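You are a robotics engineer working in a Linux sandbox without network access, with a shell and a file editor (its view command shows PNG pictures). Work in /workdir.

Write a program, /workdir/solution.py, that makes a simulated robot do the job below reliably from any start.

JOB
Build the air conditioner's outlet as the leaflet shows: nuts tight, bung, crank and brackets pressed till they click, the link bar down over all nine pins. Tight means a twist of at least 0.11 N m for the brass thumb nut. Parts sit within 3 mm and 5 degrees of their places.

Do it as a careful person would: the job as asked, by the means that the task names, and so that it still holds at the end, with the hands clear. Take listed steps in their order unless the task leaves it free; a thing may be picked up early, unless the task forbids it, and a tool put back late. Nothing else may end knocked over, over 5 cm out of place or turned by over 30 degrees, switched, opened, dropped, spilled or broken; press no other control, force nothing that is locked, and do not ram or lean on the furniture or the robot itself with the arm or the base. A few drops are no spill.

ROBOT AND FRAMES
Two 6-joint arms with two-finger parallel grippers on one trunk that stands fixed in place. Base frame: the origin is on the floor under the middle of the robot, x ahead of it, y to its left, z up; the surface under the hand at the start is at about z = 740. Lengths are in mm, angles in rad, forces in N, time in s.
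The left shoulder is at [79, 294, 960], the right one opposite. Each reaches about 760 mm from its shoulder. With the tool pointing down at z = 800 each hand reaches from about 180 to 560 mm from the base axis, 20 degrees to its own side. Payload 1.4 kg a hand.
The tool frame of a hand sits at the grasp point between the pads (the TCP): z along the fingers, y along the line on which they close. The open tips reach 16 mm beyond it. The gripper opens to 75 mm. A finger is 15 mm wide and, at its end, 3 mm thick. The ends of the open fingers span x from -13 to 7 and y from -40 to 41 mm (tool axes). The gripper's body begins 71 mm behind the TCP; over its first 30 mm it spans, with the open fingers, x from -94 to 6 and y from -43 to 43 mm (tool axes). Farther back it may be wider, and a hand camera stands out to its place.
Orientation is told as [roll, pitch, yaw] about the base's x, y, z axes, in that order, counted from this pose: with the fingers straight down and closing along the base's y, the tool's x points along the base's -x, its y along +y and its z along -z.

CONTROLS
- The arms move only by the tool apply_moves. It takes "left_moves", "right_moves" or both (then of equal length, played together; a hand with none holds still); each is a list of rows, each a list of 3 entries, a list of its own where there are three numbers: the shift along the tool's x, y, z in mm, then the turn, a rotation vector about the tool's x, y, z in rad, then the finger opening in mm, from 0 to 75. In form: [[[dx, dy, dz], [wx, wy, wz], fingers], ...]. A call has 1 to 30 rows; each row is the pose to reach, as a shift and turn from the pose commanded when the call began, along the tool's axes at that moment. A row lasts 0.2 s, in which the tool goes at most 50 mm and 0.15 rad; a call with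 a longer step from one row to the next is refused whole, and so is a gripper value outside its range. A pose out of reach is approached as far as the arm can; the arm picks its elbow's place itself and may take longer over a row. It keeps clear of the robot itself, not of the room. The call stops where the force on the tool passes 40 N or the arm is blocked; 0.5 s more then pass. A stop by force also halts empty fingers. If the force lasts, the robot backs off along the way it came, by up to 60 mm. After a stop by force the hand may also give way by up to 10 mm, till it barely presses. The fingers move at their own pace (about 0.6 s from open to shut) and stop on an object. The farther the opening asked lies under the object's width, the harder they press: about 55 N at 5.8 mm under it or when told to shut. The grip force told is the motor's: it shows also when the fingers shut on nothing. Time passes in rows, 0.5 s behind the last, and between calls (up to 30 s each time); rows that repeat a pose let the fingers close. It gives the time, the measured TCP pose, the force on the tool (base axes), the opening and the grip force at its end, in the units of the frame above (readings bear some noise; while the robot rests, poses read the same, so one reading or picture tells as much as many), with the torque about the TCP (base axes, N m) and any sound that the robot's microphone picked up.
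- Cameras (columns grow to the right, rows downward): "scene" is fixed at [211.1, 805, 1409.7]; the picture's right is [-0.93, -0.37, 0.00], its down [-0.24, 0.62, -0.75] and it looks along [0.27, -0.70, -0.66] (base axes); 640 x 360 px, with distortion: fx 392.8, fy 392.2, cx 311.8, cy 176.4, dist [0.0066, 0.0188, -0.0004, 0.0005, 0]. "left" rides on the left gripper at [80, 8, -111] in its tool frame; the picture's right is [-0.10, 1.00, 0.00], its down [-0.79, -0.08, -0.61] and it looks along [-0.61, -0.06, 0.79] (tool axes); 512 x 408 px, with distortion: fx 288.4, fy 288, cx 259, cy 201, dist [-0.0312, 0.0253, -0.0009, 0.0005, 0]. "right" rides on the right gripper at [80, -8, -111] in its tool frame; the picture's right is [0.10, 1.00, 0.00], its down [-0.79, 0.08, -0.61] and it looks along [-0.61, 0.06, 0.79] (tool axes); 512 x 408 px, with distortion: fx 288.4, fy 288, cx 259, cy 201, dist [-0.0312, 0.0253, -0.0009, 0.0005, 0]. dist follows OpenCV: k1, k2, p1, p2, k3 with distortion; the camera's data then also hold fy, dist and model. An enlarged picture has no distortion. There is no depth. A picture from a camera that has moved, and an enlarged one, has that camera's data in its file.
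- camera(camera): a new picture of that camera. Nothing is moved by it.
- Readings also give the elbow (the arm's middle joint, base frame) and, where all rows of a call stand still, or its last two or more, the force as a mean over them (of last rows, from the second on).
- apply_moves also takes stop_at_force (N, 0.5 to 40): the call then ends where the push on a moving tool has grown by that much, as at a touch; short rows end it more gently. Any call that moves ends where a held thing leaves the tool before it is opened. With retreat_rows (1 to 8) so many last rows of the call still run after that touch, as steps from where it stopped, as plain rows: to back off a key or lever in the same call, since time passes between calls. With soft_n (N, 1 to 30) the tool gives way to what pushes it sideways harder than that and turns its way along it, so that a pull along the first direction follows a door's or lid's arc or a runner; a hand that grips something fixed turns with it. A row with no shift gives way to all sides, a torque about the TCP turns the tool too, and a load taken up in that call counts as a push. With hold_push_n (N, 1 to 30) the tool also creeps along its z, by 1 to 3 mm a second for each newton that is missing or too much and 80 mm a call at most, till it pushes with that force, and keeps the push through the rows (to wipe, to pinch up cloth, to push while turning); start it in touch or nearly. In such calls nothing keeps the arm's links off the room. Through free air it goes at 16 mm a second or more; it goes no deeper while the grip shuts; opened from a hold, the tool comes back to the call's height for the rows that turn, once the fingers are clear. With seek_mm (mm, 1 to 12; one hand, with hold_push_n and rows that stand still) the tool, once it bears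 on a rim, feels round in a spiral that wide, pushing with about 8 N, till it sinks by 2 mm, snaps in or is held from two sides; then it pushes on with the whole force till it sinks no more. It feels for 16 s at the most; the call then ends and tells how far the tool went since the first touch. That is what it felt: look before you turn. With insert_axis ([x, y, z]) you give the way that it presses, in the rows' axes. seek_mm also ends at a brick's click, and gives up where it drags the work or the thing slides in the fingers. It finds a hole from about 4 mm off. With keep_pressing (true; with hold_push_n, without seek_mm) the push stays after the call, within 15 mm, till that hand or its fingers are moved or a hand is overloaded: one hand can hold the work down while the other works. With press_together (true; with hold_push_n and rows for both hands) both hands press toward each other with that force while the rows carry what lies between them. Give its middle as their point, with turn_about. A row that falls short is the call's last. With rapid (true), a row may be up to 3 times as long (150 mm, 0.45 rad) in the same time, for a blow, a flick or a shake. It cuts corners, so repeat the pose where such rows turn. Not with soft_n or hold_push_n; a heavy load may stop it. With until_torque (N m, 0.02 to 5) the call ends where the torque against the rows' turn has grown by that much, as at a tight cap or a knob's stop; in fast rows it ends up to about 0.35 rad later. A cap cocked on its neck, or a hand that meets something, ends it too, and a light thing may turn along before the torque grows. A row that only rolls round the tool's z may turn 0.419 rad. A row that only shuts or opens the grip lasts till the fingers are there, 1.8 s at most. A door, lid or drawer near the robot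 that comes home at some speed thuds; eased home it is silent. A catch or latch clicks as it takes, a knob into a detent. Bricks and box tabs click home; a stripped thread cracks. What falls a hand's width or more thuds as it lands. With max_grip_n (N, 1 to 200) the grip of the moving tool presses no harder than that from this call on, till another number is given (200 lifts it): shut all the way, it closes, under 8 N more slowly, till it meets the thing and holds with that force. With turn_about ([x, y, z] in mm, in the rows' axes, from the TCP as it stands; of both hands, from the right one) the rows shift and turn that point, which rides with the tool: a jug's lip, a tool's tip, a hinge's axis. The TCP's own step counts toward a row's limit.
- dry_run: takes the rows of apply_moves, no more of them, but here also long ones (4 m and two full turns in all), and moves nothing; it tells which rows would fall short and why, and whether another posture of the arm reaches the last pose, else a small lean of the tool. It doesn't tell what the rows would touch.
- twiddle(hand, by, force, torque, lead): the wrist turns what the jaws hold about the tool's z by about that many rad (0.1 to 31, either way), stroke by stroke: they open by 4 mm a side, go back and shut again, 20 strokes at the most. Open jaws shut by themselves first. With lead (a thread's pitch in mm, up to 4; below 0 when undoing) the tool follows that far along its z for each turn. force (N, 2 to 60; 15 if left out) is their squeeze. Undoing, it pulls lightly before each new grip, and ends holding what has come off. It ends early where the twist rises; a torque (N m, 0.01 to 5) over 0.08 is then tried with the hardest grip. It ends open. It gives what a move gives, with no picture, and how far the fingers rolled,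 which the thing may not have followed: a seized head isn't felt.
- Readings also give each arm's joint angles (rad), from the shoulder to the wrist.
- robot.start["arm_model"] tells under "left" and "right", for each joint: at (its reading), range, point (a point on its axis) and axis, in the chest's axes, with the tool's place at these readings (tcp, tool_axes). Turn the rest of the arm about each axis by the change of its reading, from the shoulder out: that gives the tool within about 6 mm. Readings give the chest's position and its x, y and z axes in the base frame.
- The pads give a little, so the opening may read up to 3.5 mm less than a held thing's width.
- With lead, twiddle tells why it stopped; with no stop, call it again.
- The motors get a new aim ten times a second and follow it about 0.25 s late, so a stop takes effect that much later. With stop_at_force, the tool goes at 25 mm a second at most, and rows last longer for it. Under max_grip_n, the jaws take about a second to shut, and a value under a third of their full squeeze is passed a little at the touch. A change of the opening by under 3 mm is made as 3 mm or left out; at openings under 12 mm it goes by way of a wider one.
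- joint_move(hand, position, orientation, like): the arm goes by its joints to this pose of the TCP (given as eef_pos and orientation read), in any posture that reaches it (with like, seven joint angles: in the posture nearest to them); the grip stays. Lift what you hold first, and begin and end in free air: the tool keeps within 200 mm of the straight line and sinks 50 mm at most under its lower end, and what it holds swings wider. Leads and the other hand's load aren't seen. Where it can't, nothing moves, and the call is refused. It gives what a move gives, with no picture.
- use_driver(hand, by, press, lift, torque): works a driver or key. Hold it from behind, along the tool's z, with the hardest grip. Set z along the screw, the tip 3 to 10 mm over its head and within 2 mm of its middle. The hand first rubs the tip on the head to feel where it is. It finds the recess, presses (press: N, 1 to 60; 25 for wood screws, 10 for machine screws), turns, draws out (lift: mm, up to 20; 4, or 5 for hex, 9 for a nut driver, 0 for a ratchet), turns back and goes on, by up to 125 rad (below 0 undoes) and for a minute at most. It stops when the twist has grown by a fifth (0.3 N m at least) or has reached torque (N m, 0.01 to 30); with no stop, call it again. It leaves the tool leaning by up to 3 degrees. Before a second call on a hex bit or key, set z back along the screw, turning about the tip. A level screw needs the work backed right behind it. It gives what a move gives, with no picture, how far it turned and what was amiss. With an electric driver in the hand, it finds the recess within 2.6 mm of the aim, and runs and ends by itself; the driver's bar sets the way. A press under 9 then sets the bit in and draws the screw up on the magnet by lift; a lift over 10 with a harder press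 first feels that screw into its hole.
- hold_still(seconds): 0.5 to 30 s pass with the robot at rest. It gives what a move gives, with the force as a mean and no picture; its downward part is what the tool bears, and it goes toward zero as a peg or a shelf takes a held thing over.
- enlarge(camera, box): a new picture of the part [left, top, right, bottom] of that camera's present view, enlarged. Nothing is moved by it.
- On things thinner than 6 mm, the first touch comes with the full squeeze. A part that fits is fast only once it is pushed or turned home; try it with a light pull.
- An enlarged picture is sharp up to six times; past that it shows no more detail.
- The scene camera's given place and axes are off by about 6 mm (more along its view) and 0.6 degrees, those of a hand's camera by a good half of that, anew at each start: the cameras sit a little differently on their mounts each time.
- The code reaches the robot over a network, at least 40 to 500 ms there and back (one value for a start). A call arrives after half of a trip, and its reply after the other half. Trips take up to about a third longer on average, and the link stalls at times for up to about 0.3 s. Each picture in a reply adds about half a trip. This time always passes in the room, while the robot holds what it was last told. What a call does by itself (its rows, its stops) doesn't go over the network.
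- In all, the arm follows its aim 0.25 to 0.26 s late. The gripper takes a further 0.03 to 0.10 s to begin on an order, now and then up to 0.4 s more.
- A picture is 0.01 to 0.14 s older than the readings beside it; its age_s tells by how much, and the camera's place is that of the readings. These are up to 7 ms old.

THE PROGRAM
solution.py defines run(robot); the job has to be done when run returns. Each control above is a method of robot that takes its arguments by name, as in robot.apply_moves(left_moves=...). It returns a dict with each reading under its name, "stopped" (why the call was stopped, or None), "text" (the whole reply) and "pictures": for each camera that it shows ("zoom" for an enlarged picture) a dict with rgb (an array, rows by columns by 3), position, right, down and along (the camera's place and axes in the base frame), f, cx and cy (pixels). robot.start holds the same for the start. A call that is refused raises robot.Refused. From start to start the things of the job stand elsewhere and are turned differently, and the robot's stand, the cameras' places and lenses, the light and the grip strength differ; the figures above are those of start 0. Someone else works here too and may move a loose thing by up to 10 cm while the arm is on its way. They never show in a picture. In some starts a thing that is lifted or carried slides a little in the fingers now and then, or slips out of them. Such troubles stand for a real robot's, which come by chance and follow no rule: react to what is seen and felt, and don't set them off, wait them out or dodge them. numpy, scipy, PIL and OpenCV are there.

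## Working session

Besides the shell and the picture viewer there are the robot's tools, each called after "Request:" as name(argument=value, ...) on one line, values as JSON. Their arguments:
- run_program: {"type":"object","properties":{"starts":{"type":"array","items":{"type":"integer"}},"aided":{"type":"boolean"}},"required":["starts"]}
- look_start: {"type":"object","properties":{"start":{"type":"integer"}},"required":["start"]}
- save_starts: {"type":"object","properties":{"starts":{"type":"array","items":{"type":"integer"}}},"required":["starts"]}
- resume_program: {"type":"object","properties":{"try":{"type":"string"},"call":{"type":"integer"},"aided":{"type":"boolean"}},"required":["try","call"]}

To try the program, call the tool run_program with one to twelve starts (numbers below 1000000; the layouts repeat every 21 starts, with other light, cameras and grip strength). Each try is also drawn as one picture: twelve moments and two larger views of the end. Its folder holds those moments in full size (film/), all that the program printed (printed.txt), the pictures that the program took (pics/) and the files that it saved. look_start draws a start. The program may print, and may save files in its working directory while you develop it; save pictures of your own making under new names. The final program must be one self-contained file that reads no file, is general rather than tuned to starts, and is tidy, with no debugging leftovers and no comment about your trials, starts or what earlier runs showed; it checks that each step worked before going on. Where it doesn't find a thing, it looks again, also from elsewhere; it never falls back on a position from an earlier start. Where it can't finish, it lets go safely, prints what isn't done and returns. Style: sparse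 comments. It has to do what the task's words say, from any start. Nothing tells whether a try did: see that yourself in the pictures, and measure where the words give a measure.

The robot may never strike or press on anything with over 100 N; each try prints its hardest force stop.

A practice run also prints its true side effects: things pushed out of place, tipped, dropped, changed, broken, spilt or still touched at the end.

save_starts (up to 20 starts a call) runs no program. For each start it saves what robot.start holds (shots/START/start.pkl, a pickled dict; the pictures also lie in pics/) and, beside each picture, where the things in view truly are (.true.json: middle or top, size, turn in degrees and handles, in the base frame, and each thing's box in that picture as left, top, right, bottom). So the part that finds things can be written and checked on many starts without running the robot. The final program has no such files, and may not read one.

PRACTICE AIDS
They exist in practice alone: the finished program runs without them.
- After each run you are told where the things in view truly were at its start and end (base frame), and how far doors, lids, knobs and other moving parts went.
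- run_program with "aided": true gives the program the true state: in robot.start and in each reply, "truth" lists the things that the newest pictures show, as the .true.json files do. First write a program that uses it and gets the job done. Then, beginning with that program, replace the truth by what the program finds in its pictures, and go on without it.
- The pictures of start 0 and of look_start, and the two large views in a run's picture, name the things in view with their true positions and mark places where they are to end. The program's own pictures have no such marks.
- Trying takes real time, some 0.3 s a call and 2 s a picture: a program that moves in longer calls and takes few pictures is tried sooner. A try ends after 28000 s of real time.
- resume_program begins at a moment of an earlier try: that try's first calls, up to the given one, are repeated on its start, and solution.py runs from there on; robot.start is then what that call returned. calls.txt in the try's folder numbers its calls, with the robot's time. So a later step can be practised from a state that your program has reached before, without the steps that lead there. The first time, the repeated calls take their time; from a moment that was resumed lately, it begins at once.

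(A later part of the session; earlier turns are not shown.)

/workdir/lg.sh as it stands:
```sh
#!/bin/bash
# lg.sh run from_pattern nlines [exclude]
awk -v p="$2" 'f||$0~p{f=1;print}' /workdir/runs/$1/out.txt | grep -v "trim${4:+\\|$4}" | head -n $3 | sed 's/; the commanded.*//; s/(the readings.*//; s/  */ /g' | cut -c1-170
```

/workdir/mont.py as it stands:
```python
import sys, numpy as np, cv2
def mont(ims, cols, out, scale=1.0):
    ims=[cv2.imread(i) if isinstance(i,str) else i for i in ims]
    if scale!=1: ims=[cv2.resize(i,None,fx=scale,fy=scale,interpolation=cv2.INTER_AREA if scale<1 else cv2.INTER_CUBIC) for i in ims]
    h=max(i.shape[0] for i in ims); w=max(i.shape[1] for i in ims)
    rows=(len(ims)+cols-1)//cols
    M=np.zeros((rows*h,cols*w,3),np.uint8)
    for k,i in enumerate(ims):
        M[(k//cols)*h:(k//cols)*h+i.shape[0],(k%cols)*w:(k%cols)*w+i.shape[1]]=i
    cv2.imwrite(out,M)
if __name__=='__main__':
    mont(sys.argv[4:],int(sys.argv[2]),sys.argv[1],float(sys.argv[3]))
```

```bash
cd /workdir && grep -n 'thing ' runs/042_start137/out.txt | cut -c1-100 | head -24; ./lg.sh 042_start137 'FIT crank' 50 'misfit'; ls runs/042_start137 | grep -v '^v[0-9]'
```

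```text
28: 100 c51   thing base [471.2  51.4 739.7] y-91 t0 w0.95
29: 100 c51   thing louvre [338.8  35.4 760.6] y91 t0 w0.91
30: 100 c51   thing link bar [265.4  34.  759.4] y-89 t2 w0.88
31: 100 c51   thing rack [311.7  34.6 740. ] y91 t0 w0.79
32: 100 c51   thing vane block [371.  330.3 740.2] y1 t0 w0.76
33: 100 c51   thing parts block [ 401.8 -266.4  740. ] y1 t0 w0.94
34: 100 c51   thing leaflet [657.8  70.1 744.4] y-91 t1 w0.94
35: 100 c51   thing vane [583.9 362.5 739.9] y-125 t0 w1.47
36: 100 c51   thing vane [576.4 164.7 739.9] y-3 t0 w1.43
37: 100 c51   thing vane [266.3 466.4 740. ] y42 t1 w1.43
38: 100 c51   thing vane [566.9 474.  740. ] y-77 t1 w1.38
39: 100 c51   thing vane [409.  358.3 744.8] y-88 t1 w1.36
40: 100 c51   thing vane [371.6 471.7 740. ] y-176 t0 w1.35
41: 100 c51   thing vane [317.7 450.2 740. ] y-164 t0 w1.35
42: 100 c51   thing vane [248.7 353.9 744.9] y-88 t0 w1.32
43: 100 c51   thing bracket [ 609.  -286.8  745.8] y-168 t90 w1.46
44: 100 c51   thing bracket [ 581.  -122.9  745.8] y-153 t90 w1.41
45: 100 c51   thing motor [ 221.1 -313.1  740.1] y-163 t1 w1.26
46: 100 c51   thing nut [ 210.  -101.2  739.9] y-0 t0 w1.46
47: 100 c51   thing nut [ 397.  -353.4  739.9] y-0 t0 w1.41
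48: 100 c51   thing crank [ 320.9 -307.2  746.5] y117 t90 w1.36
49: 100 c51   thing bung [ 216.6 -233.   739.9] y-0 t0 w1.55
124: 284 c133   thing base [472.   51.  739.7] y-91 t0 w0.95
125: 284 c133   thing louvre [339.   35.5 760.5] y91 t1 w0.91
1165 c510 FIT crank [158. 13. 25.6] cpu111
1165 c511 v176 see base 0.98/121 s0 [-0. 0.1 -0.1 0. -0. 0. ] 
1165 c512 v177 see base 0.98/191 s2 [ 0.2 0.4 0.2 0.2 -0. -0. ] 
1165 c512 v177 see motor 0.89/51 s0 [-0. 0.2 -0.1 -0.3 0.3 0.5] 
1165 c512 measure motor [158.2 13.2 4.1] [-0.1 -0.2 0.4] ray [ 5.6 -0.7 8.2] base [472.3 43.4] -91.8
1174 c515 way 0.17 [ 401.4 -266.7 740. ] y1 t0
1174 c515 v178 see parts block 0.37/113 s6 [ 1. -1. 0.3 0.1 -0.2 -1. ] BAD
1174 c516 v179 see crank 1.00/22 s0 [-0.1 0. 0.3 -0. 0.2 0. ] 
1174 c516 examine crank True [ 322.2 -307.8 746.5] y117 t90 w1.37
1174 c516 shortfall 0
1174 c516 pull crank 0 None
1174 c516 PRINT again: no grip reaches the crank and its place
1181 c518 way 0.20 [ 401.4 -266.7 740. ] y1 t0
1181 c518 v180 see parts block 0.35/115 s6 [ 1.3 -0.5 -0.1 0.1 -0.1 -1. ] BAD
1181 c519 v181 see crank 1.00/22 s0 [-0.1 0.1 0.2 -0. 0.1 0. ] 
1181 c519 examine crank True [ 322.4 -307.7 746.5] y117 t90 w1.36
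1181 c519 shortfall 0
1181 c519 pull crank 0 None
1181 c519 PRINT again: no grip reaches the crank and its place
1189 c521 way 0.26 [ 401.4 -266.7 740. ] y1 t0
1189 c521 v182 see parts block 0.37/118 s6 [ 0.8 -0.6 0. 0.1 -0.1 -1. ] BAD
1189 c522 v183 see crank 1.00/23 s0 [-0. 0.1 0.2 -0.1 0.2 0. ] 
1189 c522 examine crank True [ 321.9 -308.1 746.5] y117 t90 w1.37
1189 c522 shortfall 0
1189 c522 pull crank 0 None
1189 c522 PRINT again: no grip reaches the crank and its place
1198 c524 way 0.33 [ 401.4 -266.7 740. ] y1 t0
1198 c524 v184 see parts block 0.35/117 s6 [ 0.9 -0.6 0.3 0.1 -0.1 -1. ] BAD
1198 c525 v185 see crank 1.00/22 s0 [-0.1 0.1 0.2 -0. 0.2 0. ] 
1198 c525 examine crank True [ 322.1 -307.7 746.5] y117 t90 w1.37
1198 c525 shortfall 0
1198 c525 pull crank 0 None
1198 c525 PRINT again: no grip reaches the crank and its place
1206 c527 way 0.37 [ 401.4 -266.7 740. ] y1 t0
1206 c527 v186 see parts block 0.39/118 s6 [ 1. -1.1 0.2 0.1 -0.1 -1. ] BAD
1206 c528 v187 see crank 1.00/23 s0 [-0.1 0.1 0.2 -0.1 0.2 0. ] 
1206 c528 examine crank True [ 322.1 -308.1 746.5] y117 t90 w1.36
1206 c528 shortfall 0
1206 c528 pull crank 0 None
1206 c528 PRINT again: no grip reaches the crank and its place
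1214 c530 way 0.45 [ 401.4 -266.7 740. ] y1 t0
1214 c530 v188 see parts block 0.36/117 s5 [ 1.1 0.2 -0.1 0.1 -0.1 -1. ] BAD
1214 c531 v189 see crank 1.00/21 s0 [-0. 0.1 0.1 0. 0.1 0. ] 
1214 c531 examine crank True [ 322.2 -307.2 746.5] y118 t90 w1.36
1214 c531 shortfall 0
1214 c531 pull crank 0 None
1214 c531 PRINT again: no grip reaches the crank and its place
1223 c533 way 0.51 [ 401.4 -266.7 740. ] y1 t0
1223 c533 v190 see parts block 0.36/117 s6 [ 1.2 -0.2 -0.2 0.1 -0.1 -1. ] BAD
1223 c534 v191 see crank 1.00/22 s0 [-0. 0.1 0.2 0. 0.1 0.1] 
calls.txt
film
film.png
fits.pkl
nogrip516.pkl
nogrip519.pkl
nogrip522.pkl
nogrip525.pkl
nogrip528.pkl
nogrip531.pkl
nogrip534.pkl
nogrip537.pkl
nogrip540.pkl
out.txt
pics
printed.txt
solution.py
```

```bash
cd /workdir && python mont.py v/a.jpg 2 1.25 runs/042_start131/v096.jpg runs/042_start131/v103.jpg runs/042_start137/v178.jpg runs/042_start137/v179.jpg; grep -h 'parts block' runs/042_start131/out.txt | head -12 | cut -c1-110; grep -h 'parts block' runs/042_start137/out.txt | head -12 | cut -c1-110;  grep -H 'thing parts block' runs/0{32,35,36,38,40,41,42}_start*/out.txt | awk -F'[/:]' '{s=$2; sub(/.*start/,"",s); if (s%21==5||s%21==11) print $2,$4}' | cut -c1-100
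```

```text
  89 c51   thing parts block [ 398.4 -262.6  740. ] y1 t0 w0.93
 187 c96     v40 see parts block 0.32/123 s2 [ 1.  -0.4 -0.1  0.  -0.2 -0.5] BAD
 565 c273     v96 see parts block 0.16/114 s1 [-0.  -0.8  0.7 -0.  -0.1 -0.1] BAD
 573 c276     v98 see parts block 0.18/113 s2 [ 1.   1.3  0.7  0.1 -0.2  0.1] BAD
 600 c290     v103 see parts block 0.18/113 s4 [ 1.   2.2  0.8  0.1 -0.2  0.1] BAD
 607 c293     v105 see parts block 0.24/109 s2 [ 1.1  1.7  0.5  0.  -0.2  0. ] BAD
 614 c296     v107 see parts block 0.24/113 s1 [ 0.7 -1.   0.6 -0.  -0.1 -0.1] BAD
 621 c299     v109 see parts block 0.26/109 s2 [ 1.2  1.7  0.5  0.1 -0.2 -0.1] BAD
 628 c302     v111 see parts block 0.22/108 s1 [ 0.5  1.4  0.6  0.1 -0.1  0. ] BAD
 635 c305     v113 see parts block 0.25/108 s2 [ 0.6  1.6  0.7  0.1 -0.2  0.1] BAD
 640 c308     v115 see parts block 0.17/126 s4 [ 0.5  2.7  0.6  0.1 -0.1  0.2] BAD
 647 c311     v117 see parts block 0.22/114 s1 [ 0.8 -1.3  0.5 -0.1 -0.1 -0.1] BAD
 100 c51   thing parts block [ 401.8 -266.4  740. ] y1 t0 w0.94
 284 c133   thing parts block [ 401.8 -266.4  740. ] y1 t0 w0.94
 302 c136     v59 see parts block 0.51/49 s2 [ 1.1  0.7 -0.2  0.1 -0.1 -0.5] BAD
 353 c165     v72 see parts block 0.13/98 s9 [ 1.   3.5  1.   0.1 -0.2  0.4] BAD
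 358 c168     v73 see parts block 0.12/117 s1 [ 0.5 -0.5  0.5 -0.  -0.1 -0.1] BAD
1174 c515     v178 see parts block 0.37/113 s6 [ 1.  -1.   0.3  0.1 -0.2 -1. ] BAD
1181 c518     v180 see parts block 0.35/115 s6 [ 1.3 -0.5 -0.1  0.1 -0.1 -1. ] BAD
1189 c521     v182 see parts block 0.37/118 s6 [ 0.8 -0.6  0.   0.1 -0.1 -1. ] BAD
1198 c524     v184 see parts block 0.35/117 s6 [ 0.9 -0.6  0.3  0.1 -0.1 -1. ] BAD
1206 c527     v186 see parts block 0.39/118 s6 [ 1.  -1.1  0.2  0.1 -0.1 -1. ] BAD
1214 c530     v188 see parts block 0.36/117 s5 [ 1.1  0.2 -0.1  0.1 -0.1 -1. ] BAD
1223 c533     v190 see parts block 0.36/117 s6 [ 1.2 -0.2 -0.2  0.1 -0.1 -1. ] BAD
032_start89   95 c51   thing parts block [ 397.5 -242.   740.1] y-0 t0 w0.96
035_start95   87 c51   thing parts block [ 402.3 -249.   740.1] y0 t0 w0.96
038_start110   84 c51   thing parts block [ 397.7 -245.   740.2] y0 t0 w0.92
038_start116   88 c51   thing parts block [ 401.2 -249.3  740. ] y0 t0 w0.96
038_start116  259 c137   thing parts block [ 401.3 -249.1  740.1] y0 t0 w0.96
041_start5   87 c51   thing parts block [ 398.5 -245.6  740.2] y0 t0 w0.93
042_start131   89 c51   thing parts block [ 398.4 -262.6  740. ] y1 t0 w0.93
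042_start137  100 c51   thing parts block [ 401.8 -266.4  740. ] y1 t0 w0.94
042_start137  284 c133   thing parts block [ 401.8 -266.4  740. ] y1 t0 w0.94
```

View /workdir/v/a.jpg

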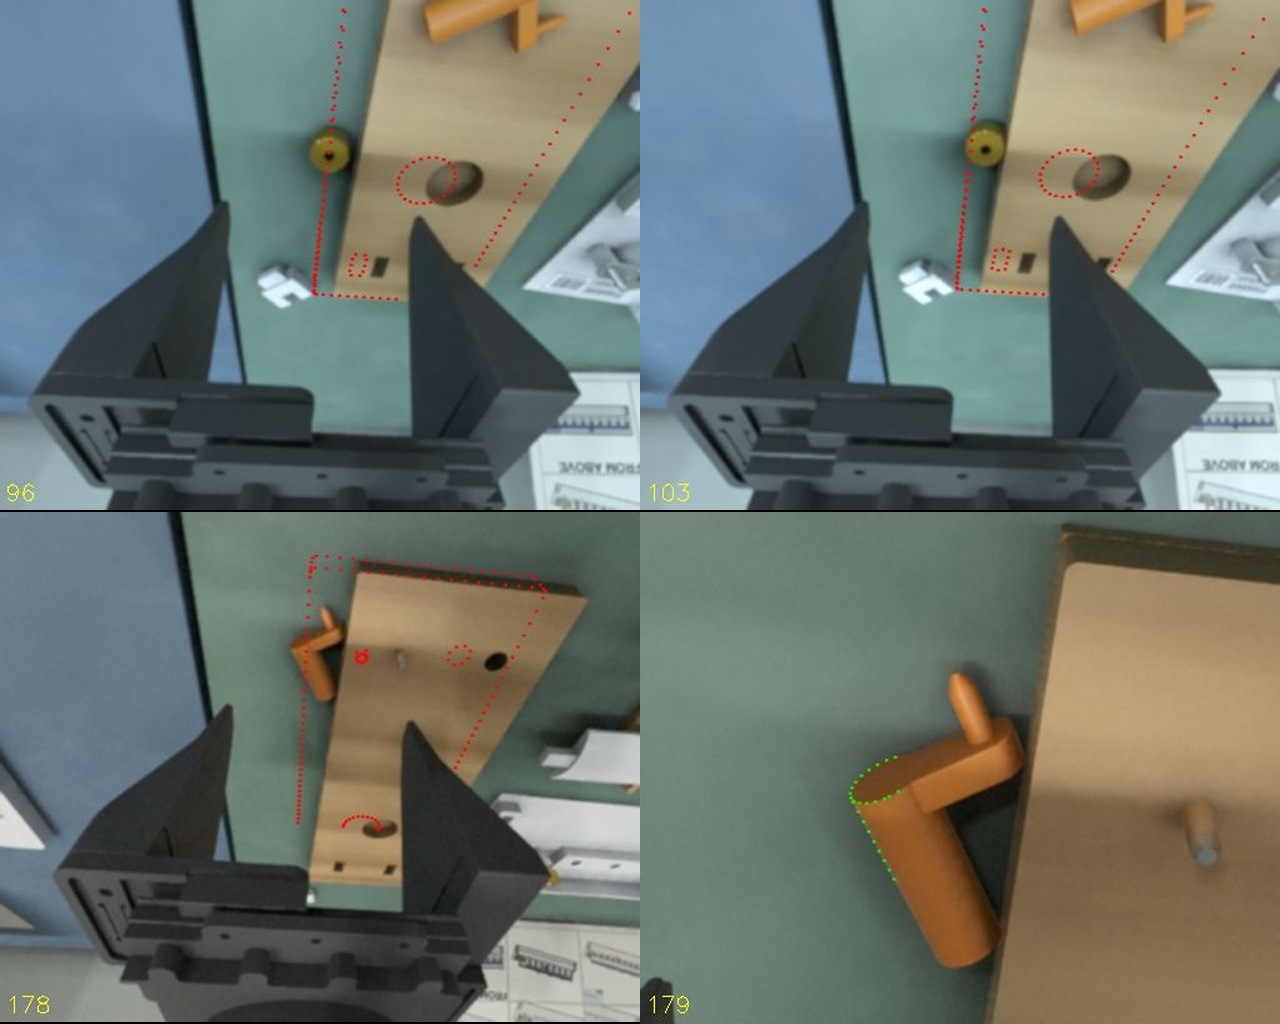

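```bash
cd /workdir && cat src/scene.py | sed -n 1,330p
```

```text
# ---------------------------------------------------------------- finding things

GRID_X, GRID_Y, CELL = np.arange(60, 1000, 4.0), np.arange(-720, 800, 4.0), 4.0
Blob = collections.namedtuple('Blob', 'p mm patch middle known')


def colours(view, white):
    hue, sat, val = cv2.split(cv2.cvtColor((view.img / white).astype(np.float32), cv2.COLOR_RGB2HSV))
    hue = (hue + 30) % 360 - 30
    out = np.zeros(hue.shape, np.uint8)
    out[(sat < 0.1) | (sat < 0.25) & (hue > 15) & (hue < 105)] = PALE
    out[(hue >= 105) & (hue < 180) & (sat >= 0.1) & (sat < 0.4)] = MAT
    out[val < 0.3] = DARK
    # Mat and wood keep their tint in the shade.
    red, green, blue = cv2.split(cv2.GaussianBlur((view.img / white).astype(np.float32), (0, 0), 1.0))
    out[(val < 0.3) & (green - (red + blue) / 2 > 0.112 * (green + 0.02))] = MAT
    out[(hue > 17) & (hue < 40) & (sat > 0.3) & (val > 0.2) | (val < 0.3) & (red - blue > 0.35 * (red + 0.02))] = WOOD
    for colour, lo, hi, least in ((BRASS, 34, 62, 0.6), (ORANGE, 15, 28, 0.65), (ORANGE, 15, 26, 0.55),
                                  (RED, -15, 15, 0.5), (BLUE, 200, 230, 0.45)):
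        out[(hue >= lo) & (hue < hi) & (sat > least) & (val > 0.06)] = colour
    # Brass that mirrors wood is as red as wood in the shade.
    reddish = (hue >= 27) & (hue < 34) & (sat > 0.75) & (val > 0.06)
    _, patch = cv2.connectedComponents(((out == BRASS) | reddish).astype(np.uint8))
    share = np.bincount(patch.ravel(), (out == BRASS).ravel()) / np.maximum(np.bincount(patch.ravel()), 1)
    out[share[patch] > 0.2] = BRASS
    return out


def plan_view(views, masks, z):
    """For each cell of the plane at height z, the share of the pictures whose mask covers it."""
    pts = np.stack(np.meshgrid(GRID_X, GRID_Y, [z], indexing='ij'), -1)[:, :, 0]
    share, weight = np.zeros((2,) + pts.shape[:2], np.float32)
    for view, mask in zip(views, masks):
        local = apply(inv(view.T), pts)
        uv = view.pixels(local)
        w = view.free(uv) * (local[..., 2] > 30) * (100 / np.linalg.norm(local, axis=2)) ** 3
        share += w * sample(mask.astype(np.float32), uv)
        weight += w
    return share / (weight + 1e-5)


def oblongs(share, length, width):
    """Places and headings at which an oblong of that size stands out, the plainest first."""
    n = int(math.hypot(length, width) / 2 / CELL) + 7
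    x, y = np.meshgrid(*[np.arange(-n, n + 1) * CELL] * 2, indexing='ij')
    yaws = np.arange(0, math.pi, min(5 * DEG, width / length))
    worth = []
    for a in yaws:
        out = np.maximum(np.abs(x * math.cos(a) + y * math.sin(a)) - length / 2,
                         np.abs(y * math.cos(a) - x * math.sin(a)) - width / 2)
        inside, ring = out < 0, (out > 4) & (out < 22)
        worth.append(cv2.filter2D(share, -1, inside / inside.sum() - ring / ring.sum(), borderType=cv2.BORDER_CONSTANT))
    which, worth = np.argmax(worth, 0), np.max(worth, 0)
    return [shift(GRID_X[i], GRID_Y[j]) @ rot_z(yaws[which[i, j]]) for i, j in peaks(worth, 12, 0.25)]


def level_pivot(kind, T):
    return pose(kind.middle, T[:3, :3].T)


class Scene:
    """What lies where, as far as the pictures have shown it."""

    def __init__(self, belief):
        self.belief, self.things, self.white, self.base = belief, [], {}, None
        self.bare, self.strange = np.zeros((2, len(GRID_X), len(GRID_Y)), bool)
        self.outline = oblong(GRID_X[0], GRID_X[-1], GRID_Y[0], GRID_Y[-1])
        self.mistaken, self.right_way = [], 0.0

    def all(self, kind):
        return [t for t in self.things if t.kind is kind]

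    def loose(self, kind):
        return [t for t in self.all(kind) if t.seat is None and not t.held]

    def missing(self, kind):
        return len(self.all(kind)) < kind.count

    def wanted(self, kind):
        """Dark patches may pass for vanes, so a few more than there are can be taken in."""
        return len(self.all(kind)) < kind.count + 3 * (kind is VANE and bool(self.loose(kind)))

    def forget(self, thing):
        self.belief.forget(thing)
        if thing in self.things:
            self.things.remove(thing)

    def standing(self, but=None):
        for thing in self.things:
            if thing.seat is not None and thing is not but:
                thing.T = self.base.T @ thing.seat
        return [t for t in self.things if not t.held and t is not but]

    def paint(self, view):
        if view.colours is None:
            white = self.white.get(view.hand)
            white = np.percentile(view.img[~view.blocked], 93, axis=0) if white is None else white
            view.colours = colours(view, white)
            if not view.load and not any(self.missing(k) for k in KINDS if k.colour == PALE):
                # A vane that mirrors the light is as grey as a pale thing in the shade.
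                grey = (view.colours == PALE) & ((view.img / white).max(2) < 0.43) & self.telling(view, PALE)
                for other in [t for t in self.standing() if t.kind.colour == PALE]:
                    grey &= ~silhouette(other.kind.shape.solids, view, other.T, view.f[0] / 25)
                view.colours[grey] = DARK
        return view.colours

    def screens(self, view, thing, T):
        """The other things that may hide some of this one."""
        found = [(BEAM, np.eye(4))] * bool(min(view.T[0, 3], T[0, 3]) < 200)
        tool = view.T @ inv(self.belief.mount(view.hand))
        ray = apply(T, thing.kind.middle) - view.T[:3, 3]
        for other in self.standing(thing) + [t for t in [view.load] if t and t.held and t is not thing]:
            To = tool @ other.T if other.held else other.T
            d = apply(To, other.kind.middle) - view.T[:3, 3]
            beside = np.linalg.norm(d - ray * np.clip(d @ ray / (ray @ ray), 0, 1))
            if beside < other.kind.radius + thing.kind.radius and other.kind is not LEAFLET:
                found.append((other.kind.shape, To))
        return found

    def weigh(self, view, thing):
        view.T = self.belief.camera(view)
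        self.paint(view)
        found = self.belief.match(view, thing, () if thing.held else self.screens(view, thing, thing.T))
        found.shown = found.amount > 8
        found.worth = found.score if found.shown and found.surprise < 60 else -1.0
        return found

    def see(self, view, thing, least=0.55, slip=None):
        """Refines the thing's pose on this picture, if it shows there about as expected or has slipped that far."""
        found = self.weigh(view, thing)
        wary = thing.held and thing.kind in SMALL
        doubtful, better = (0.7, 0.1) if wary else (0.9, 0.05) if thing.held else (0.85, 0.1)
        if slip and found.worth < doubtful:
            origin = np.zeros(3) if thing.held else None
            with self.belief.trial():
                self.belief.loosen(thing, slip, origin)
                wider = self.weigh(view, thing)
            # The farther a small part is to have moved in the fingers, the more of its edges must speak for that.
            turned_by = np.linalg.norm(wider.update[2][3:]) / DEG
            gain = 1.12 + 0.03 * wider.surprise + 0.01 * turned_by if wary else thing.held
            if (wider.worth > max(found.worth + better, least, 0.6)
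                    and wider.worth * wider.amount > gain * found.worth * found.amount):
                self.belief.loosen(thing, slip, origin)
                found = wider
        found.good = found.worth >= least
        if found.good:
            self.belief.accept(view, found)
        return found

    def sort_out(self, view, thing):
        """Only a picture of its end tells how a long part lies; says whether it lay as thought."""
        kind, spread = thing.kind, (5, 2, 1, 0.5, 0.3, 0.5)

        def worth(T):
            with self.belief.trial():
                self.belief.put(thing, T, spread, T)
                found = self.weigh(view, thing)
                shown, blue = (mask & ~view.blocked
                               for mask in (silhouette(kind.shape.solids, view, found.T), view.colours == BLUE))
            return found.worth + ((shown & blue).sum() / max((shown | blue).sum(), 1) if kind is BAR else 0.3)

        poses = [thing.T @ shift(x) @ rot_z(yaw * DEG) for yaw in (0, 180)[:kind.turn // 180]
                 for x in sorted(range(-120, 121, 10), key=abs)]
        worths = np.array([worth(T) for T in poses])
        as_thought = worths.max() < max(worths[0] + 0.04, 1.0)
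        if not as_thought:
            self.belief.put(thing, poses[np.argmax(worths > worths.max() - 0.02)], spread, thing.T)
        return as_thought

    def find_large(self, kind, views, least=0.4, fallen=None):
        """Finds such a thing where it belongs, or where it has fallen onto something of that height."""
        thing = (self.all(kind) + [Thing(kind)])[0]
        masks = []
        for view in views:
            view.T = self.belief.camera(view)
            mask = (self.paint(view) == kind.colour) & self.telling(view, kind.colour)
            for other in self.standing(thing):
                if other.kind.colour == kind.colour and (other.kind is not LEAFLET or kind is not BASE):
                    mask &= ~silhouette(other.kind.shape.solids, view, other.T, 3)
            masks.append(mask)
        aloft = kind in (BAR, LOUVRE)
        rest = TABLE + (15 * aloft if fallen is None else fallen)
        length, width = (420, 130) if kind is LEAFLET else (kind.high - kind.low)[:2]
        share = plan_view(views, masks, rest + (0 if kind is LEAFLET else min(kind.high[2], 15) / 2))
        if kind is LEAFLET:
            share = cv2.morphologyEx(share, cv2.MORPH_CLOSE, disc(4))
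        places = oblongs(share, length, width)
        if kind in BOARDS and thing.T is not None:
            places = [T for T in places if np.linalg.norm((T - thing.T)[:2, 3]) < 140]
        laid = [t.T for t in self.all(BAR) + self.all(LOUVRE)]
        if kind is RACK and laid:
            between = shift(*np.mean(laid, 0)[:2, 3]) @ rot_z(heading(laid[0]))
            places = [T for T in places if gap(T, between)[0] < 110][:2] + [between]
        spread = ((14, 6, 7, 10, 4, 3) if fallen is not None else (25, 25, 2, 2, 2, 4) if kind is LEAFLET else
                  (14, 4, 5, 1.5, 1, 2) if aloft else (20, 20, 1.5, 0.5, 0.5, 4))
        best = None
        for place in places[:3] + [T @ shift(*aside) for T in places[:kind.colour == WOOD] for aside in circle(12, 4)]:
            for flip in range(360 // kind.turn % 2 + 1):
                T = raised(place, rest) @ rot_z(flip * math.pi) @ shift(y=-width / 2 * (kind is LEAFLET))
                if thing.T is not None and kind.turn == 360 and T[:3, 0] @ thing.T[:3, 0] < 0 and not aloft:
                    continue
                shown = sorted(views, key=lambda v: -silhouette(kind.shape.solids, v, T)[~v.blocked].sum())[:2]
                candidate, agree, amount = Thing(kind), 0.0, 0.0
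                with self.belief.trial():
                    self.belief.put(candidate, T, spread, T)
                    for view in shown:
                        found = self.belief.match(view, candidate, self.screens(view, thing, T))
                        agree, amount = agree + found.score * found.amount, amount + found.amount
                        if found.score > 0.5:
                            self.belief.accept(view, found)
                if agree / (amount + 10) > least:
                    least, best = agree / (amount + 10), candidate.T
            if least > 0.8:
                break
        if best is None:
            return None
        if aloft or kind is LEAFLET:
            self.belief.put(thing, best, (6, 4, 4, 1.5, 1, 1.5), best)
        else:
            self.belief.put(thing, shift(*best[:2, 3], TABLE) @ rot_z(heading(best)), (10, 10, 0.2, 0.05, 0.05, 2))
        if thing not in self.things:
            self.things.append(thing)
        thing.worth = least
        return thing

    def beneath(self, p):
        """The things that parts can rest on, each with how far p lies within its outline."""
        boards = [t for t in self.things if t.kind in BOARDS]
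        return [(t, (t.kind.high - np.abs(apply(inv(t.T), p)))[:2].min()) for t in boards]

    def on_base(self, thing):
        return any(t.kind is BASE and inside > -10 for t, inside in self.beneath(thing.middle()))

    def floors(self, p):
        """The heights that a part near p may rest at, each with the height of the surface around it."""
        found, covered = [], False
        for thing, inside in self.beneath(p):
            x, y, _ = apply(inv(thing.T), p)
            top = TABLE + BOARDS[thing.kind]
            covered |= inside > 15
            if inside > -15:
                found.append((top, top))
                found += [(TABLE + z, top) for hx, hy, r, z in HOLLOWS.get(thing.kind, ())
                          if math.hypot(x - hx, y - hy) < r + 14]
        return found + [(TABLE, TABLE)] * (not covered)

    def borne(self, p, surface):
        """Whether a surface of that height lies open under p."""
        boards = self.beneath(p)
        if surface == TABLE:
            return all(inside < 0 for _, inside in boards)
        return any(inside > -4 for _, inside in boards)

    def inside(self, p):
        return cv2.pointPolygonTest(np.float32(self.outline), (float(p[0]), float(p[1])), True)

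    def table(self):
        cells = np.zeros(self.bare.shape, np.uint8)
        cv2.fillConvexPoly(cells, np.int32((self.outline - (GRID_X[0], GRID_Y[0])) / CELL)[:, ::-1], 1)
        return cv2.erode(cells, disc(1)) > 0

    def telling(self, view, colour):
        """The pixels at which a part of that colour would stand out."""
        mask = ~view.blocked
        if colour in (PALE, DARK):
            p = view.on_plane(np.stack(np.meshgrid(np.arange(view.w), np.arange(view.h)), -1), TABLE)
            if colour == PALE:
                mask &= sample(np.pad(self.table(), 1).astype(np.uint8),
                               (p[..., 1::-1] - (GRID_Y[0], GRID_X[0])) / CELL + 1) > 0
            mask &= ~silhouette(BEAM.solids, view, np.eye(4), view.f[0] / 30)
        return mask

    def blobs(self, view, colour, but=None):
        """Patches of that colour, of a part's size, that no known thing accounts for."""
        paint, known = self.paint(view), self.telling(view, colour)
        for other in self.standing(but):
            if other.kind.colour == colour:
                known &= ~silhouette(other.kind.shape.solids, view, other.T,
                                     view.f[0] / (25 if other.kind is LEAFLET else 110))
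        mask = ((paint == colour) & known).astype(np.uint8)
        if colour == PALE:
            mask = cv2.morphologyEx(mask, cv2.MORPH_OPEN, disc(1 + view.f[0] / 700))
        found, masks = [], [(cv2.morphologyEx(mask, cv2.MORPH_CLOSE, disc(view.f[0] / 280)), 1.2)]
        for mask, thin in masks:
            _, index, stats, middles = cv2.connectedComponentsWithStats(mask)
            for i in np.flatnonzero(stats[1:, 4] > 20) + 1:
                p = view.on_plane(middles[i], TABLE + (35 if colour == DARK else 10))
                mm = apply(inv(view.T), p)[2] / view.f[0]
                area, length = stats[i, 4] * mm * mm, stats[i, 2:4].max() * mm
                if not 0 < mm * view.f[0] < 650 or self.inside(p) < -20 or not 70 < area < 6000:
                    continue
                if length > 85 and thin < 3:
                    # A part's patch may hang together with the line of some edge.
                    thick = cv2.morphologyEx(np.uint8(index == i), cv2.MORPH_OPEN, disc(max(thin / mm, 1)))
                    masks.append((thick, thin + 1))
                if area < 3500 and length < 100 and shoulder_distance(nearest_hand(p), p) < 800:
                    away = cv2.distanceTransform((index != i).astype(np.uint8), cv2.DIST_L2, 3)
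                    ground = [MAT] + [t.kind.colour for t, inside in self.beneath(p)
                                      if inside > -40 and t.kind.colour != colour]
                    around = (away > 3) & (away < 4 + 8 / mm) & known
                    if around.any() and np.isin(paint[around], ground).mean() > (0.15 if colour == DARK else 0.3):
                        found.append(Blob(p, mm, index == i, middles[i], known))
        return found

    def identify(self, view, kind, blob, thing=None, leaning=False):
        """The pose of such a part that best explains the patch."""
        cut, uv = view.window(blob.middle, 1.5 * kind.radius / blob.mm, 56)
        target = sample(blob.patch.astype(np.float32), uv) > 0.5
        known = view.free(uv, 0) & (sample(blob.known.astype(np.float32), uv) > 0.5)
        well = silhouette([[apply(t.T, t.kind.shape.well)] for t in self.all(PARTS_BLOCK)], cut, np.eye(4))

        def centre(mask):
            return np.argwhere(mask).mean(0)[::-1] if mask.any() else vec(28, 28)

        def overlap(T, surface):
            mask = silhouette(kind.shape.solids, cut, T, floor=surface)
            if well.any():
                mask |= silhouette(kind.shape.solids, cut, T) & well
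            mask &= known
            return (mask & target).sum() / max((mask | target).sum(), 1), centre(mask)

        def guess(rest, yaw, floor, surface):
            z = floor + apply(rest, kind.middle)[2]
            T = shift(*view.on_plane(blob.middle, z)[:2], floor) @ rot_z(yaw * DEG) @ rest
            T = pose(cut.on_plane(aim, z) - cut.on_plane(overlap(T, surface)[1], z)) @ T
            bonus = 0.1 * min(blob.mm + 0.2, 1) * (rest[2, 2] > 0.99 and kind not in (CRANK, BRACKET))
            bonus -= 0.12 * (not leaning and not self.borne(apply(T, kind.middle), surface))
            return overlap(T, surface)[0] + bonus, bonus, T, (rest, yaw, floor, surface)
```

```bash
cd /workdir && sed -n 331,544p src/scene.py
```

```text
        aim = centre(target)
        guesses = [guess(rest, yaw, *floor) for rest in kind.rests + kind.leanings * leaning
                   for floor in self.floors(view.on_plane(blob.middle, TABLE + 8 + apply(rest, kind.middle)[2]))
                   for yaw in range(0, (kind.turn or 1) if abs(rest[2, 2]) > 0.99 else 360, 20)]
        guesses.sort(key=lambda g: -g[0])
        best, tried = None, []
        outside, inside = (cv2.distanceTransform(m.astype(np.uint8), cv2.DIST_L2, 3)
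                           for m in (~blob.patch, blob.patch | ~blob.known))
        away = np.where(blob.known, np.where(blob.patch, 0.5 - inside, outside - 0.5), np.nan).astype(np.float32)
        screens = self.screens(view, thing or Thing(kind), guesses[0][2])
        for share, bonus, T, (rest, yaw, floor, surface) in guesses:
            if share < max(0.4, guesses[0][0] - 0.2) or len(tried) == 8:
                break
            if any(np.abs(T[:3, 1:] - other[:3, 1:]).max(0) @ (1, 1, 0.15) < 0.55 for other in tried):
                continue
            tried.append(T)
            spins = kind.turn or abs(T[2, 2]) < 0.9
            T = max((guess(rest, yaw + d * bool(spins), floor, surface) for d in (0, -7, 7)), key=lambda g: g[0])[2]
            spread = (6, 6, 7, 15, 15, 12) if leaning else (4, 4, 1.5, 1.5, 1.5, 12 if spins else 0.1)
            how = kind.shape, [view], T, spread, level_pivot(kind, T)
            near = fit(*how, np.maximum(kind.radius * vec(0.3, 0.2, 0.14, 0.1, 0.07) / blob.mm, 3), True,
                       screens=screens, away=away, floor=surface - 0.5).T
            near = max(T, near, key=lambda T: overlap(T, surface)[0])
            reaches = [r for r in (14, 9, 6, 4) if r < 2.5 / blob.mm] + [3, 2, 2]
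            found = fit(*how, reaches, dark=kind.dark, screens=screens, start=near)
            found.worth = overlap(found.T, surface)[0] + 0.6 * found.score + bonus
            if kind is MOTOR:
                shaft = silhouette(kind.shape.solids[-1:], view, found.T, 1)
                found.worth += 0.15 if (view.colours[shaft] == BRASS).sum() > 0.06 * shaft.sum() else -0.15
            found.rest, found.floor = rest, floor
            if best is None or found.worth > best.worth:
                best = found
        return best

    def unexplained(self, view, but=None):
        """The picture's grain, less that of the base and of the things that are known."""
        base, grow = self.base.T, view.f[0] / 80
        plate = silhouette(BASE.shape.solids[:1], view, base).astype(np.uint8)
        known = cv2.morphologyEx(plate, cv2.MORPH_GRADIENT, disc(grow)) > 0
        known |= silhouette(BASE.shape.solids[1:] + [LABEL], view, base, grow)
        for other in [t for t in self.standing(but) if t.kind not in BOARDS]:
            known |= silhouette(other.kind.shape.solids, view, other.T, grow)
        return view.grain() * ~known[..., None]

    def marks(self, view):
        """The places on the base's plate with the most edges that nothing accounts for."""
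        plate = np.stack(np.meshgrid(np.arange(-204, 205, 2), np.arange(-62, 63, 2), [5]), -1)[:, :, 0]
        pts = apply(self.base.T, plate)
        edges, uv = np.float32(np.linalg.norm(self.unexplained(view), axis=2) > 0.8), view.project(pts)
        busy = cv2.GaussianBlur(sample(edges, uv) * view.free(uv), (0, 0), 5, borderType=cv2.BORDER_CONSTANT)
        return [pts[cell] for cell in peaks(busy, 8, 0.12)[:2]]

    def trace(self, view, kind, p, thing=None):
        """A pale part on the pale plate shows only by its edges: the pose in line with p that best explains them."""
        floor, grain, finds = TABLE + BOARDS[BASE], self.unexplained(view, thing), []
        screens, cov = self.screens(view, thing or Thing(kind), pose(p)), np.diag((vec(6, 6, 2, 3, 3, 7) * MM_DEG) ** 2)
        for rest in kind.rests + kind.leanings:
            if rest is kind.leanings[0] and any(f.worth > 1.2 for f in finds):
                break
            middle = view.on_plane(view.project(p), floor + apply(rest, kind.middle)[2])
            for yaw in range(0, 180 if abs(rest[2, 2]) > 0.99 else 360, 20):
                T = shift(*middle[:2], floor) @ rot_z(yaw * DEG) @ rest
                found = locate(kind.shape, view, T, cov, level_pivot(kind, T), tries=0, screens=screens)
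                _, uv, n, length, _ = edge_points(kind.shape, view, found.T, screens=screens)
                if found.amount > 15 and len(uv):
                    alike = (sample(grain, uv[None])[0] * doubled(n)).sum(1) @ length / length.sum()
                    found.worth, found.rest, found.floor = 0.25 + 0.6 * found.score + alike, rest, floor
                    finds += [found] * bool(found.worth > 1)
        return sorted(finds, key=lambda f: -f.worth)[:1]

    def taken(self, kind, T, but=None):
        """Whether a like part is known to be there."""
        p = apply(T, kind.middle)
        for other in [t for t in self.standing(but) if t.kind in SMALL and t.kind.colour == kind.colour]:
            sure = other.seat is not None or other in self.belief.things
            if np.linalg.norm((other.middle() - p)[:2 + sure]) < (0.4 if sure else 0.8) * kind.radius + 8 * (not sure):
                return True
        return False

    def find_small(self, views, leaning=False):
        """Adds the parts that are still missing."""
        for view in views:
            view.T = self.belief.camera(view)
        for colour in sorted({k.colour for k in SMALL if self.wanted(k)}):
            patches = [(view, blob) for view in views for blob in self.blobs(view, colour)]
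            finds = []
            for view, blob in sorted(patches, key=lambda vb: vb[1].mm):
                covered = ((silhouette(k.shape.solids, view, f.T) & blob.patch).sum()
                           for k, f in finds if f.worth > 1.3)
                if any(n > 0.3 * blob.patch.sum() for n in covered):
                    continue
                for kind in (k for k in SMALL if k.colour == colour and self.wanted(k)):
                    found = self.identify(view, kind, blob, leaning=leaning)
                    if found and found.score > 0.5 and self.inside(found.T[:3, 3]) > -8:
                        found.worth -= 0.002 * max(gap(found.T, self.base.T)[0] - 520, 0)
                        finds += [(kind, found)] * bool(found.worth > 0.9)
            if leaning and colour == PALE:
                finds += [(kind, found) for view in views for p in self.marks(view) for kind in (MOTOR, BRACKET)
                          if self.wanted(kind) for found in self.trace(view, kind, p)]
            for kind, found in sorted(finds, key=lambda kf: -kf[1].worth):
                thing = Thing(kind, found.T)
                doubt = 0.2 * sum(k is kind and np.linalg.norm(thing.middle() - p) < 0.8 * kind.radius + 8
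                                  for k, p in self.mistaken)
                apart = all(np.linalg.norm((thing.middle() - t.middle())[:2]) > 35 for t in self.all(kind))
                least = min(0.9 + doubt, 1.3) if self.missing(kind) else 1.25 + doubt if apart else np.inf
                if self.wanted(kind) and not self.taken(kind, found.T) and found.worth > least:
                    thing.worth = found.worth
                    self.things.append(thing)

    def gone(self, view, thing):
        """Whether the picture shows the thing's place without it."""
        mask = silhouette(thing.kind.shape.solids, view, thing.T)
        whole, (u, v) = mask.sum(), view.project(thing.middle())
        if not (0 < u < view.w and 0 < v < view.h and whole > 40 and gap(view.T, thing.T)[0] < 480):
            return False
        mask &= ~view.blocked
        for shape, T in self.screens(view, thing, thing.T):
            if T[2, 3] + shape.corners[:, 2].max() > TABLE + 26:
                mask &= ~silhouette(shape.solids[1:] if shape is BASE.shape else shape.solids, view, T)
        near = silhouette(thing.kind.shape.solids, view, thing.T, view.f[0] / 30 * (thing.kind in SMALL))
        return mask.sum() > 0.7 * whole and (near & (self.paint(view) == thing.kind.colour)).sum() < 0.2 * whole

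    def turn_round(self, view, board):
        """The parts block's ends differ only by their holes, which parts may have hidden at first."""
        T, score = board.T, self.weigh(view, board).score
        board.T = T @ rot_z(math.pi)
        self.right_way += score - self.weigh(view, board).score
        if self.right_way < -0.1:
            self.right_way = -self.right_way
        else:
            board.T = T

    def review(self, view):
        """Brings the scene up to date with one wide picture."""
        for board in [t for t in self.things if t.kind in (BASE, VANE_BLOCK, PARTS_BLOCK)]:
            if (silhouette(board.kind.shape.solids[:1], view, board.T) & ~view.blocked).sum() > 6000:
                if board.kind is PARTS_BLOCK:
                    self.turn_round(view, board)
                self.see(view, board, 0.7)
        for thing in [t for kind in SMALL for t in self.loose(kind) if self.gone(view, t)]:
            self.forget(thing)
        self.find_small([view])

    def examine(self, view, thing):
        """Finds out anew, from a close picture, how a small part lies; its worth tells how plain that is."""
        kind = thing.kind
        blobs = [b for b in self.blobs(view, kind.colour, thing)
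                 if np.linalg.norm((b.p - thing.middle())[:2]) < kind.radius + 25]
        finds = []
        for leaning in (False, True):
            if all(f.worth < 1.35 for f in finds):
                for found in [f for f in (self.identify(view, kind, b, thing, leaning) for b in blobs) if f]:
                    found.worth -= 0.06 * leaning
                    finds += [found] * bool(found.worth > 0.95 and not self.taken(kind, found.T, thing))
        if kind.colour == PALE and all(f.worth < 1.2 for f in finds) and self.on_base(thing):
            finds += [f for f in self.trace(view, kind, thing.middle(), thing) if not self.taken(kind, f.T, thing)]
        spin = 4 if kind.turn or abs(thing.T[2, 2]) < 0.9 else 0.1
        ways, least, worth = [(thing.T, (6, 6, 1.5, 2, 2, 1.5 * spin), 0.0)], 0.62 if kind is MOTOR else 0.72, 0.0
        if finds:
            found = max(finds, key=lambda f: f.worth - 0.01 * gap(f.T, thing.T)[0])
            turn = found.T @ inv(found.rest)
            flat = shift(*turn[:2, 3], found.floor) @ rot_z(heading(turn)) @ found.rest
            stands = found.rest[2, 2] > 0.99
            spin, least, worth = 0.1 if stands and not kind.turn else 4, 0.55, found.worth
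            ways = [(found.T, (4, 4, 5, 8, 8, spin), 0.0)]
            if any(found.rest is rest for rest in kind.rests):
                ways.append((flat, (4, 4, 0.4, 0.4, 0.4, spin) if stands else (4, 4, 0.7, 1.5, 1.5, spin), 0.07))
        if kind is MOTOR:
            ways += [(T @ rot_z(math.pi), *rest) for T, *rest in ways]
        scores = []
        for T, spread, bonus in ways:
            with self.belief.trial():
                self.belief.put(thing, T, spread)
                scores.append(self.see(view, thing, 0).score + bonus)
        T, spread, at_rest = ways[np.argmax(scores)]
        self.belief.put(thing, T, spread)
        thing.worth = worth if at_rest else min(worth, 1.0)
        return self.see(view, thing, least).good

    def study(self, views):
        """Makes what it can of a set of pictures."""
        for view in views:
            if self.base is None:
                self.base = self.find_large(BASE, [view], 0.75)
                if self.base:
                    self.see(view, self.base)
        if self.base is None:
            return
        plates = {v: silhouette(BASE.shape.solids[:1], v, self.base.T) for v in views}
        for view in sorted(views, key=lambda v: -plates[v].sum()):
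            view.T = self.belief.camera(view)
            plate = silhouette(BASE.shape.solids[:1], view, self.base.T) & ~view.blocked
            if plate.sum() > 2500 and self.see(view, self.base, 0.8).good and view.hand not in self.white:
                plate = silhouette(BASE.shape.solids[:1], view, self.base.T) & ~view.blocked
                self.white[view.hand] = np.percentile(view.img[plate], 70, axis=0)
            view.colours = None
        self.bare |= plan_view(views, [self.paint(v) == MAT for v in views], TABLE) > 0.6
        cells = np.argwhere(cv2.morphologyEx(self.bare.astype(np.uint8), cv2.MORPH_OPEN, disc(3)))
        if len(cells):
            self.outline = cv2.boxPoints(cv2.minAreaRect(np.float32(cells * CELL + (GRID_X[0], GRID_Y[0]))))
        for kind in (LOUVRE, BAR, RACK, VANE_BLOCK, PARTS_BLOCK, LEAFLET):
            if not self.all(kind) and self.find_large(kind, views):
                for view in views:
                    self.see(view, self.all(kind)[0], 0.7)
        covered = plan_view(views, [~np.isin(self.paint(v), (MAT, DARK, 0)) for v in views], TABLE + 8) > 0.8
        self.find_small(views)
        covered = covered.astype(np.uint8)
        for thing in self.standing():
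            cells = (apply(thing.T, thing.kind.shape.corners)[:, :2] - (GRID_X[0], GRID_Y[0])) / CELL
            hull = cv2.convexHull(np.int32(cells[:, ::-1]))
            cv2.fillConvexPoly(covered, hull, 0)
            cv2.polylines(covered, [hull], True, 0, 12)
        self.strange |= (cv2.morphologyEx(covered, cv2.MORPH_OPEN, disc(4)) > 0) & self.table()
```

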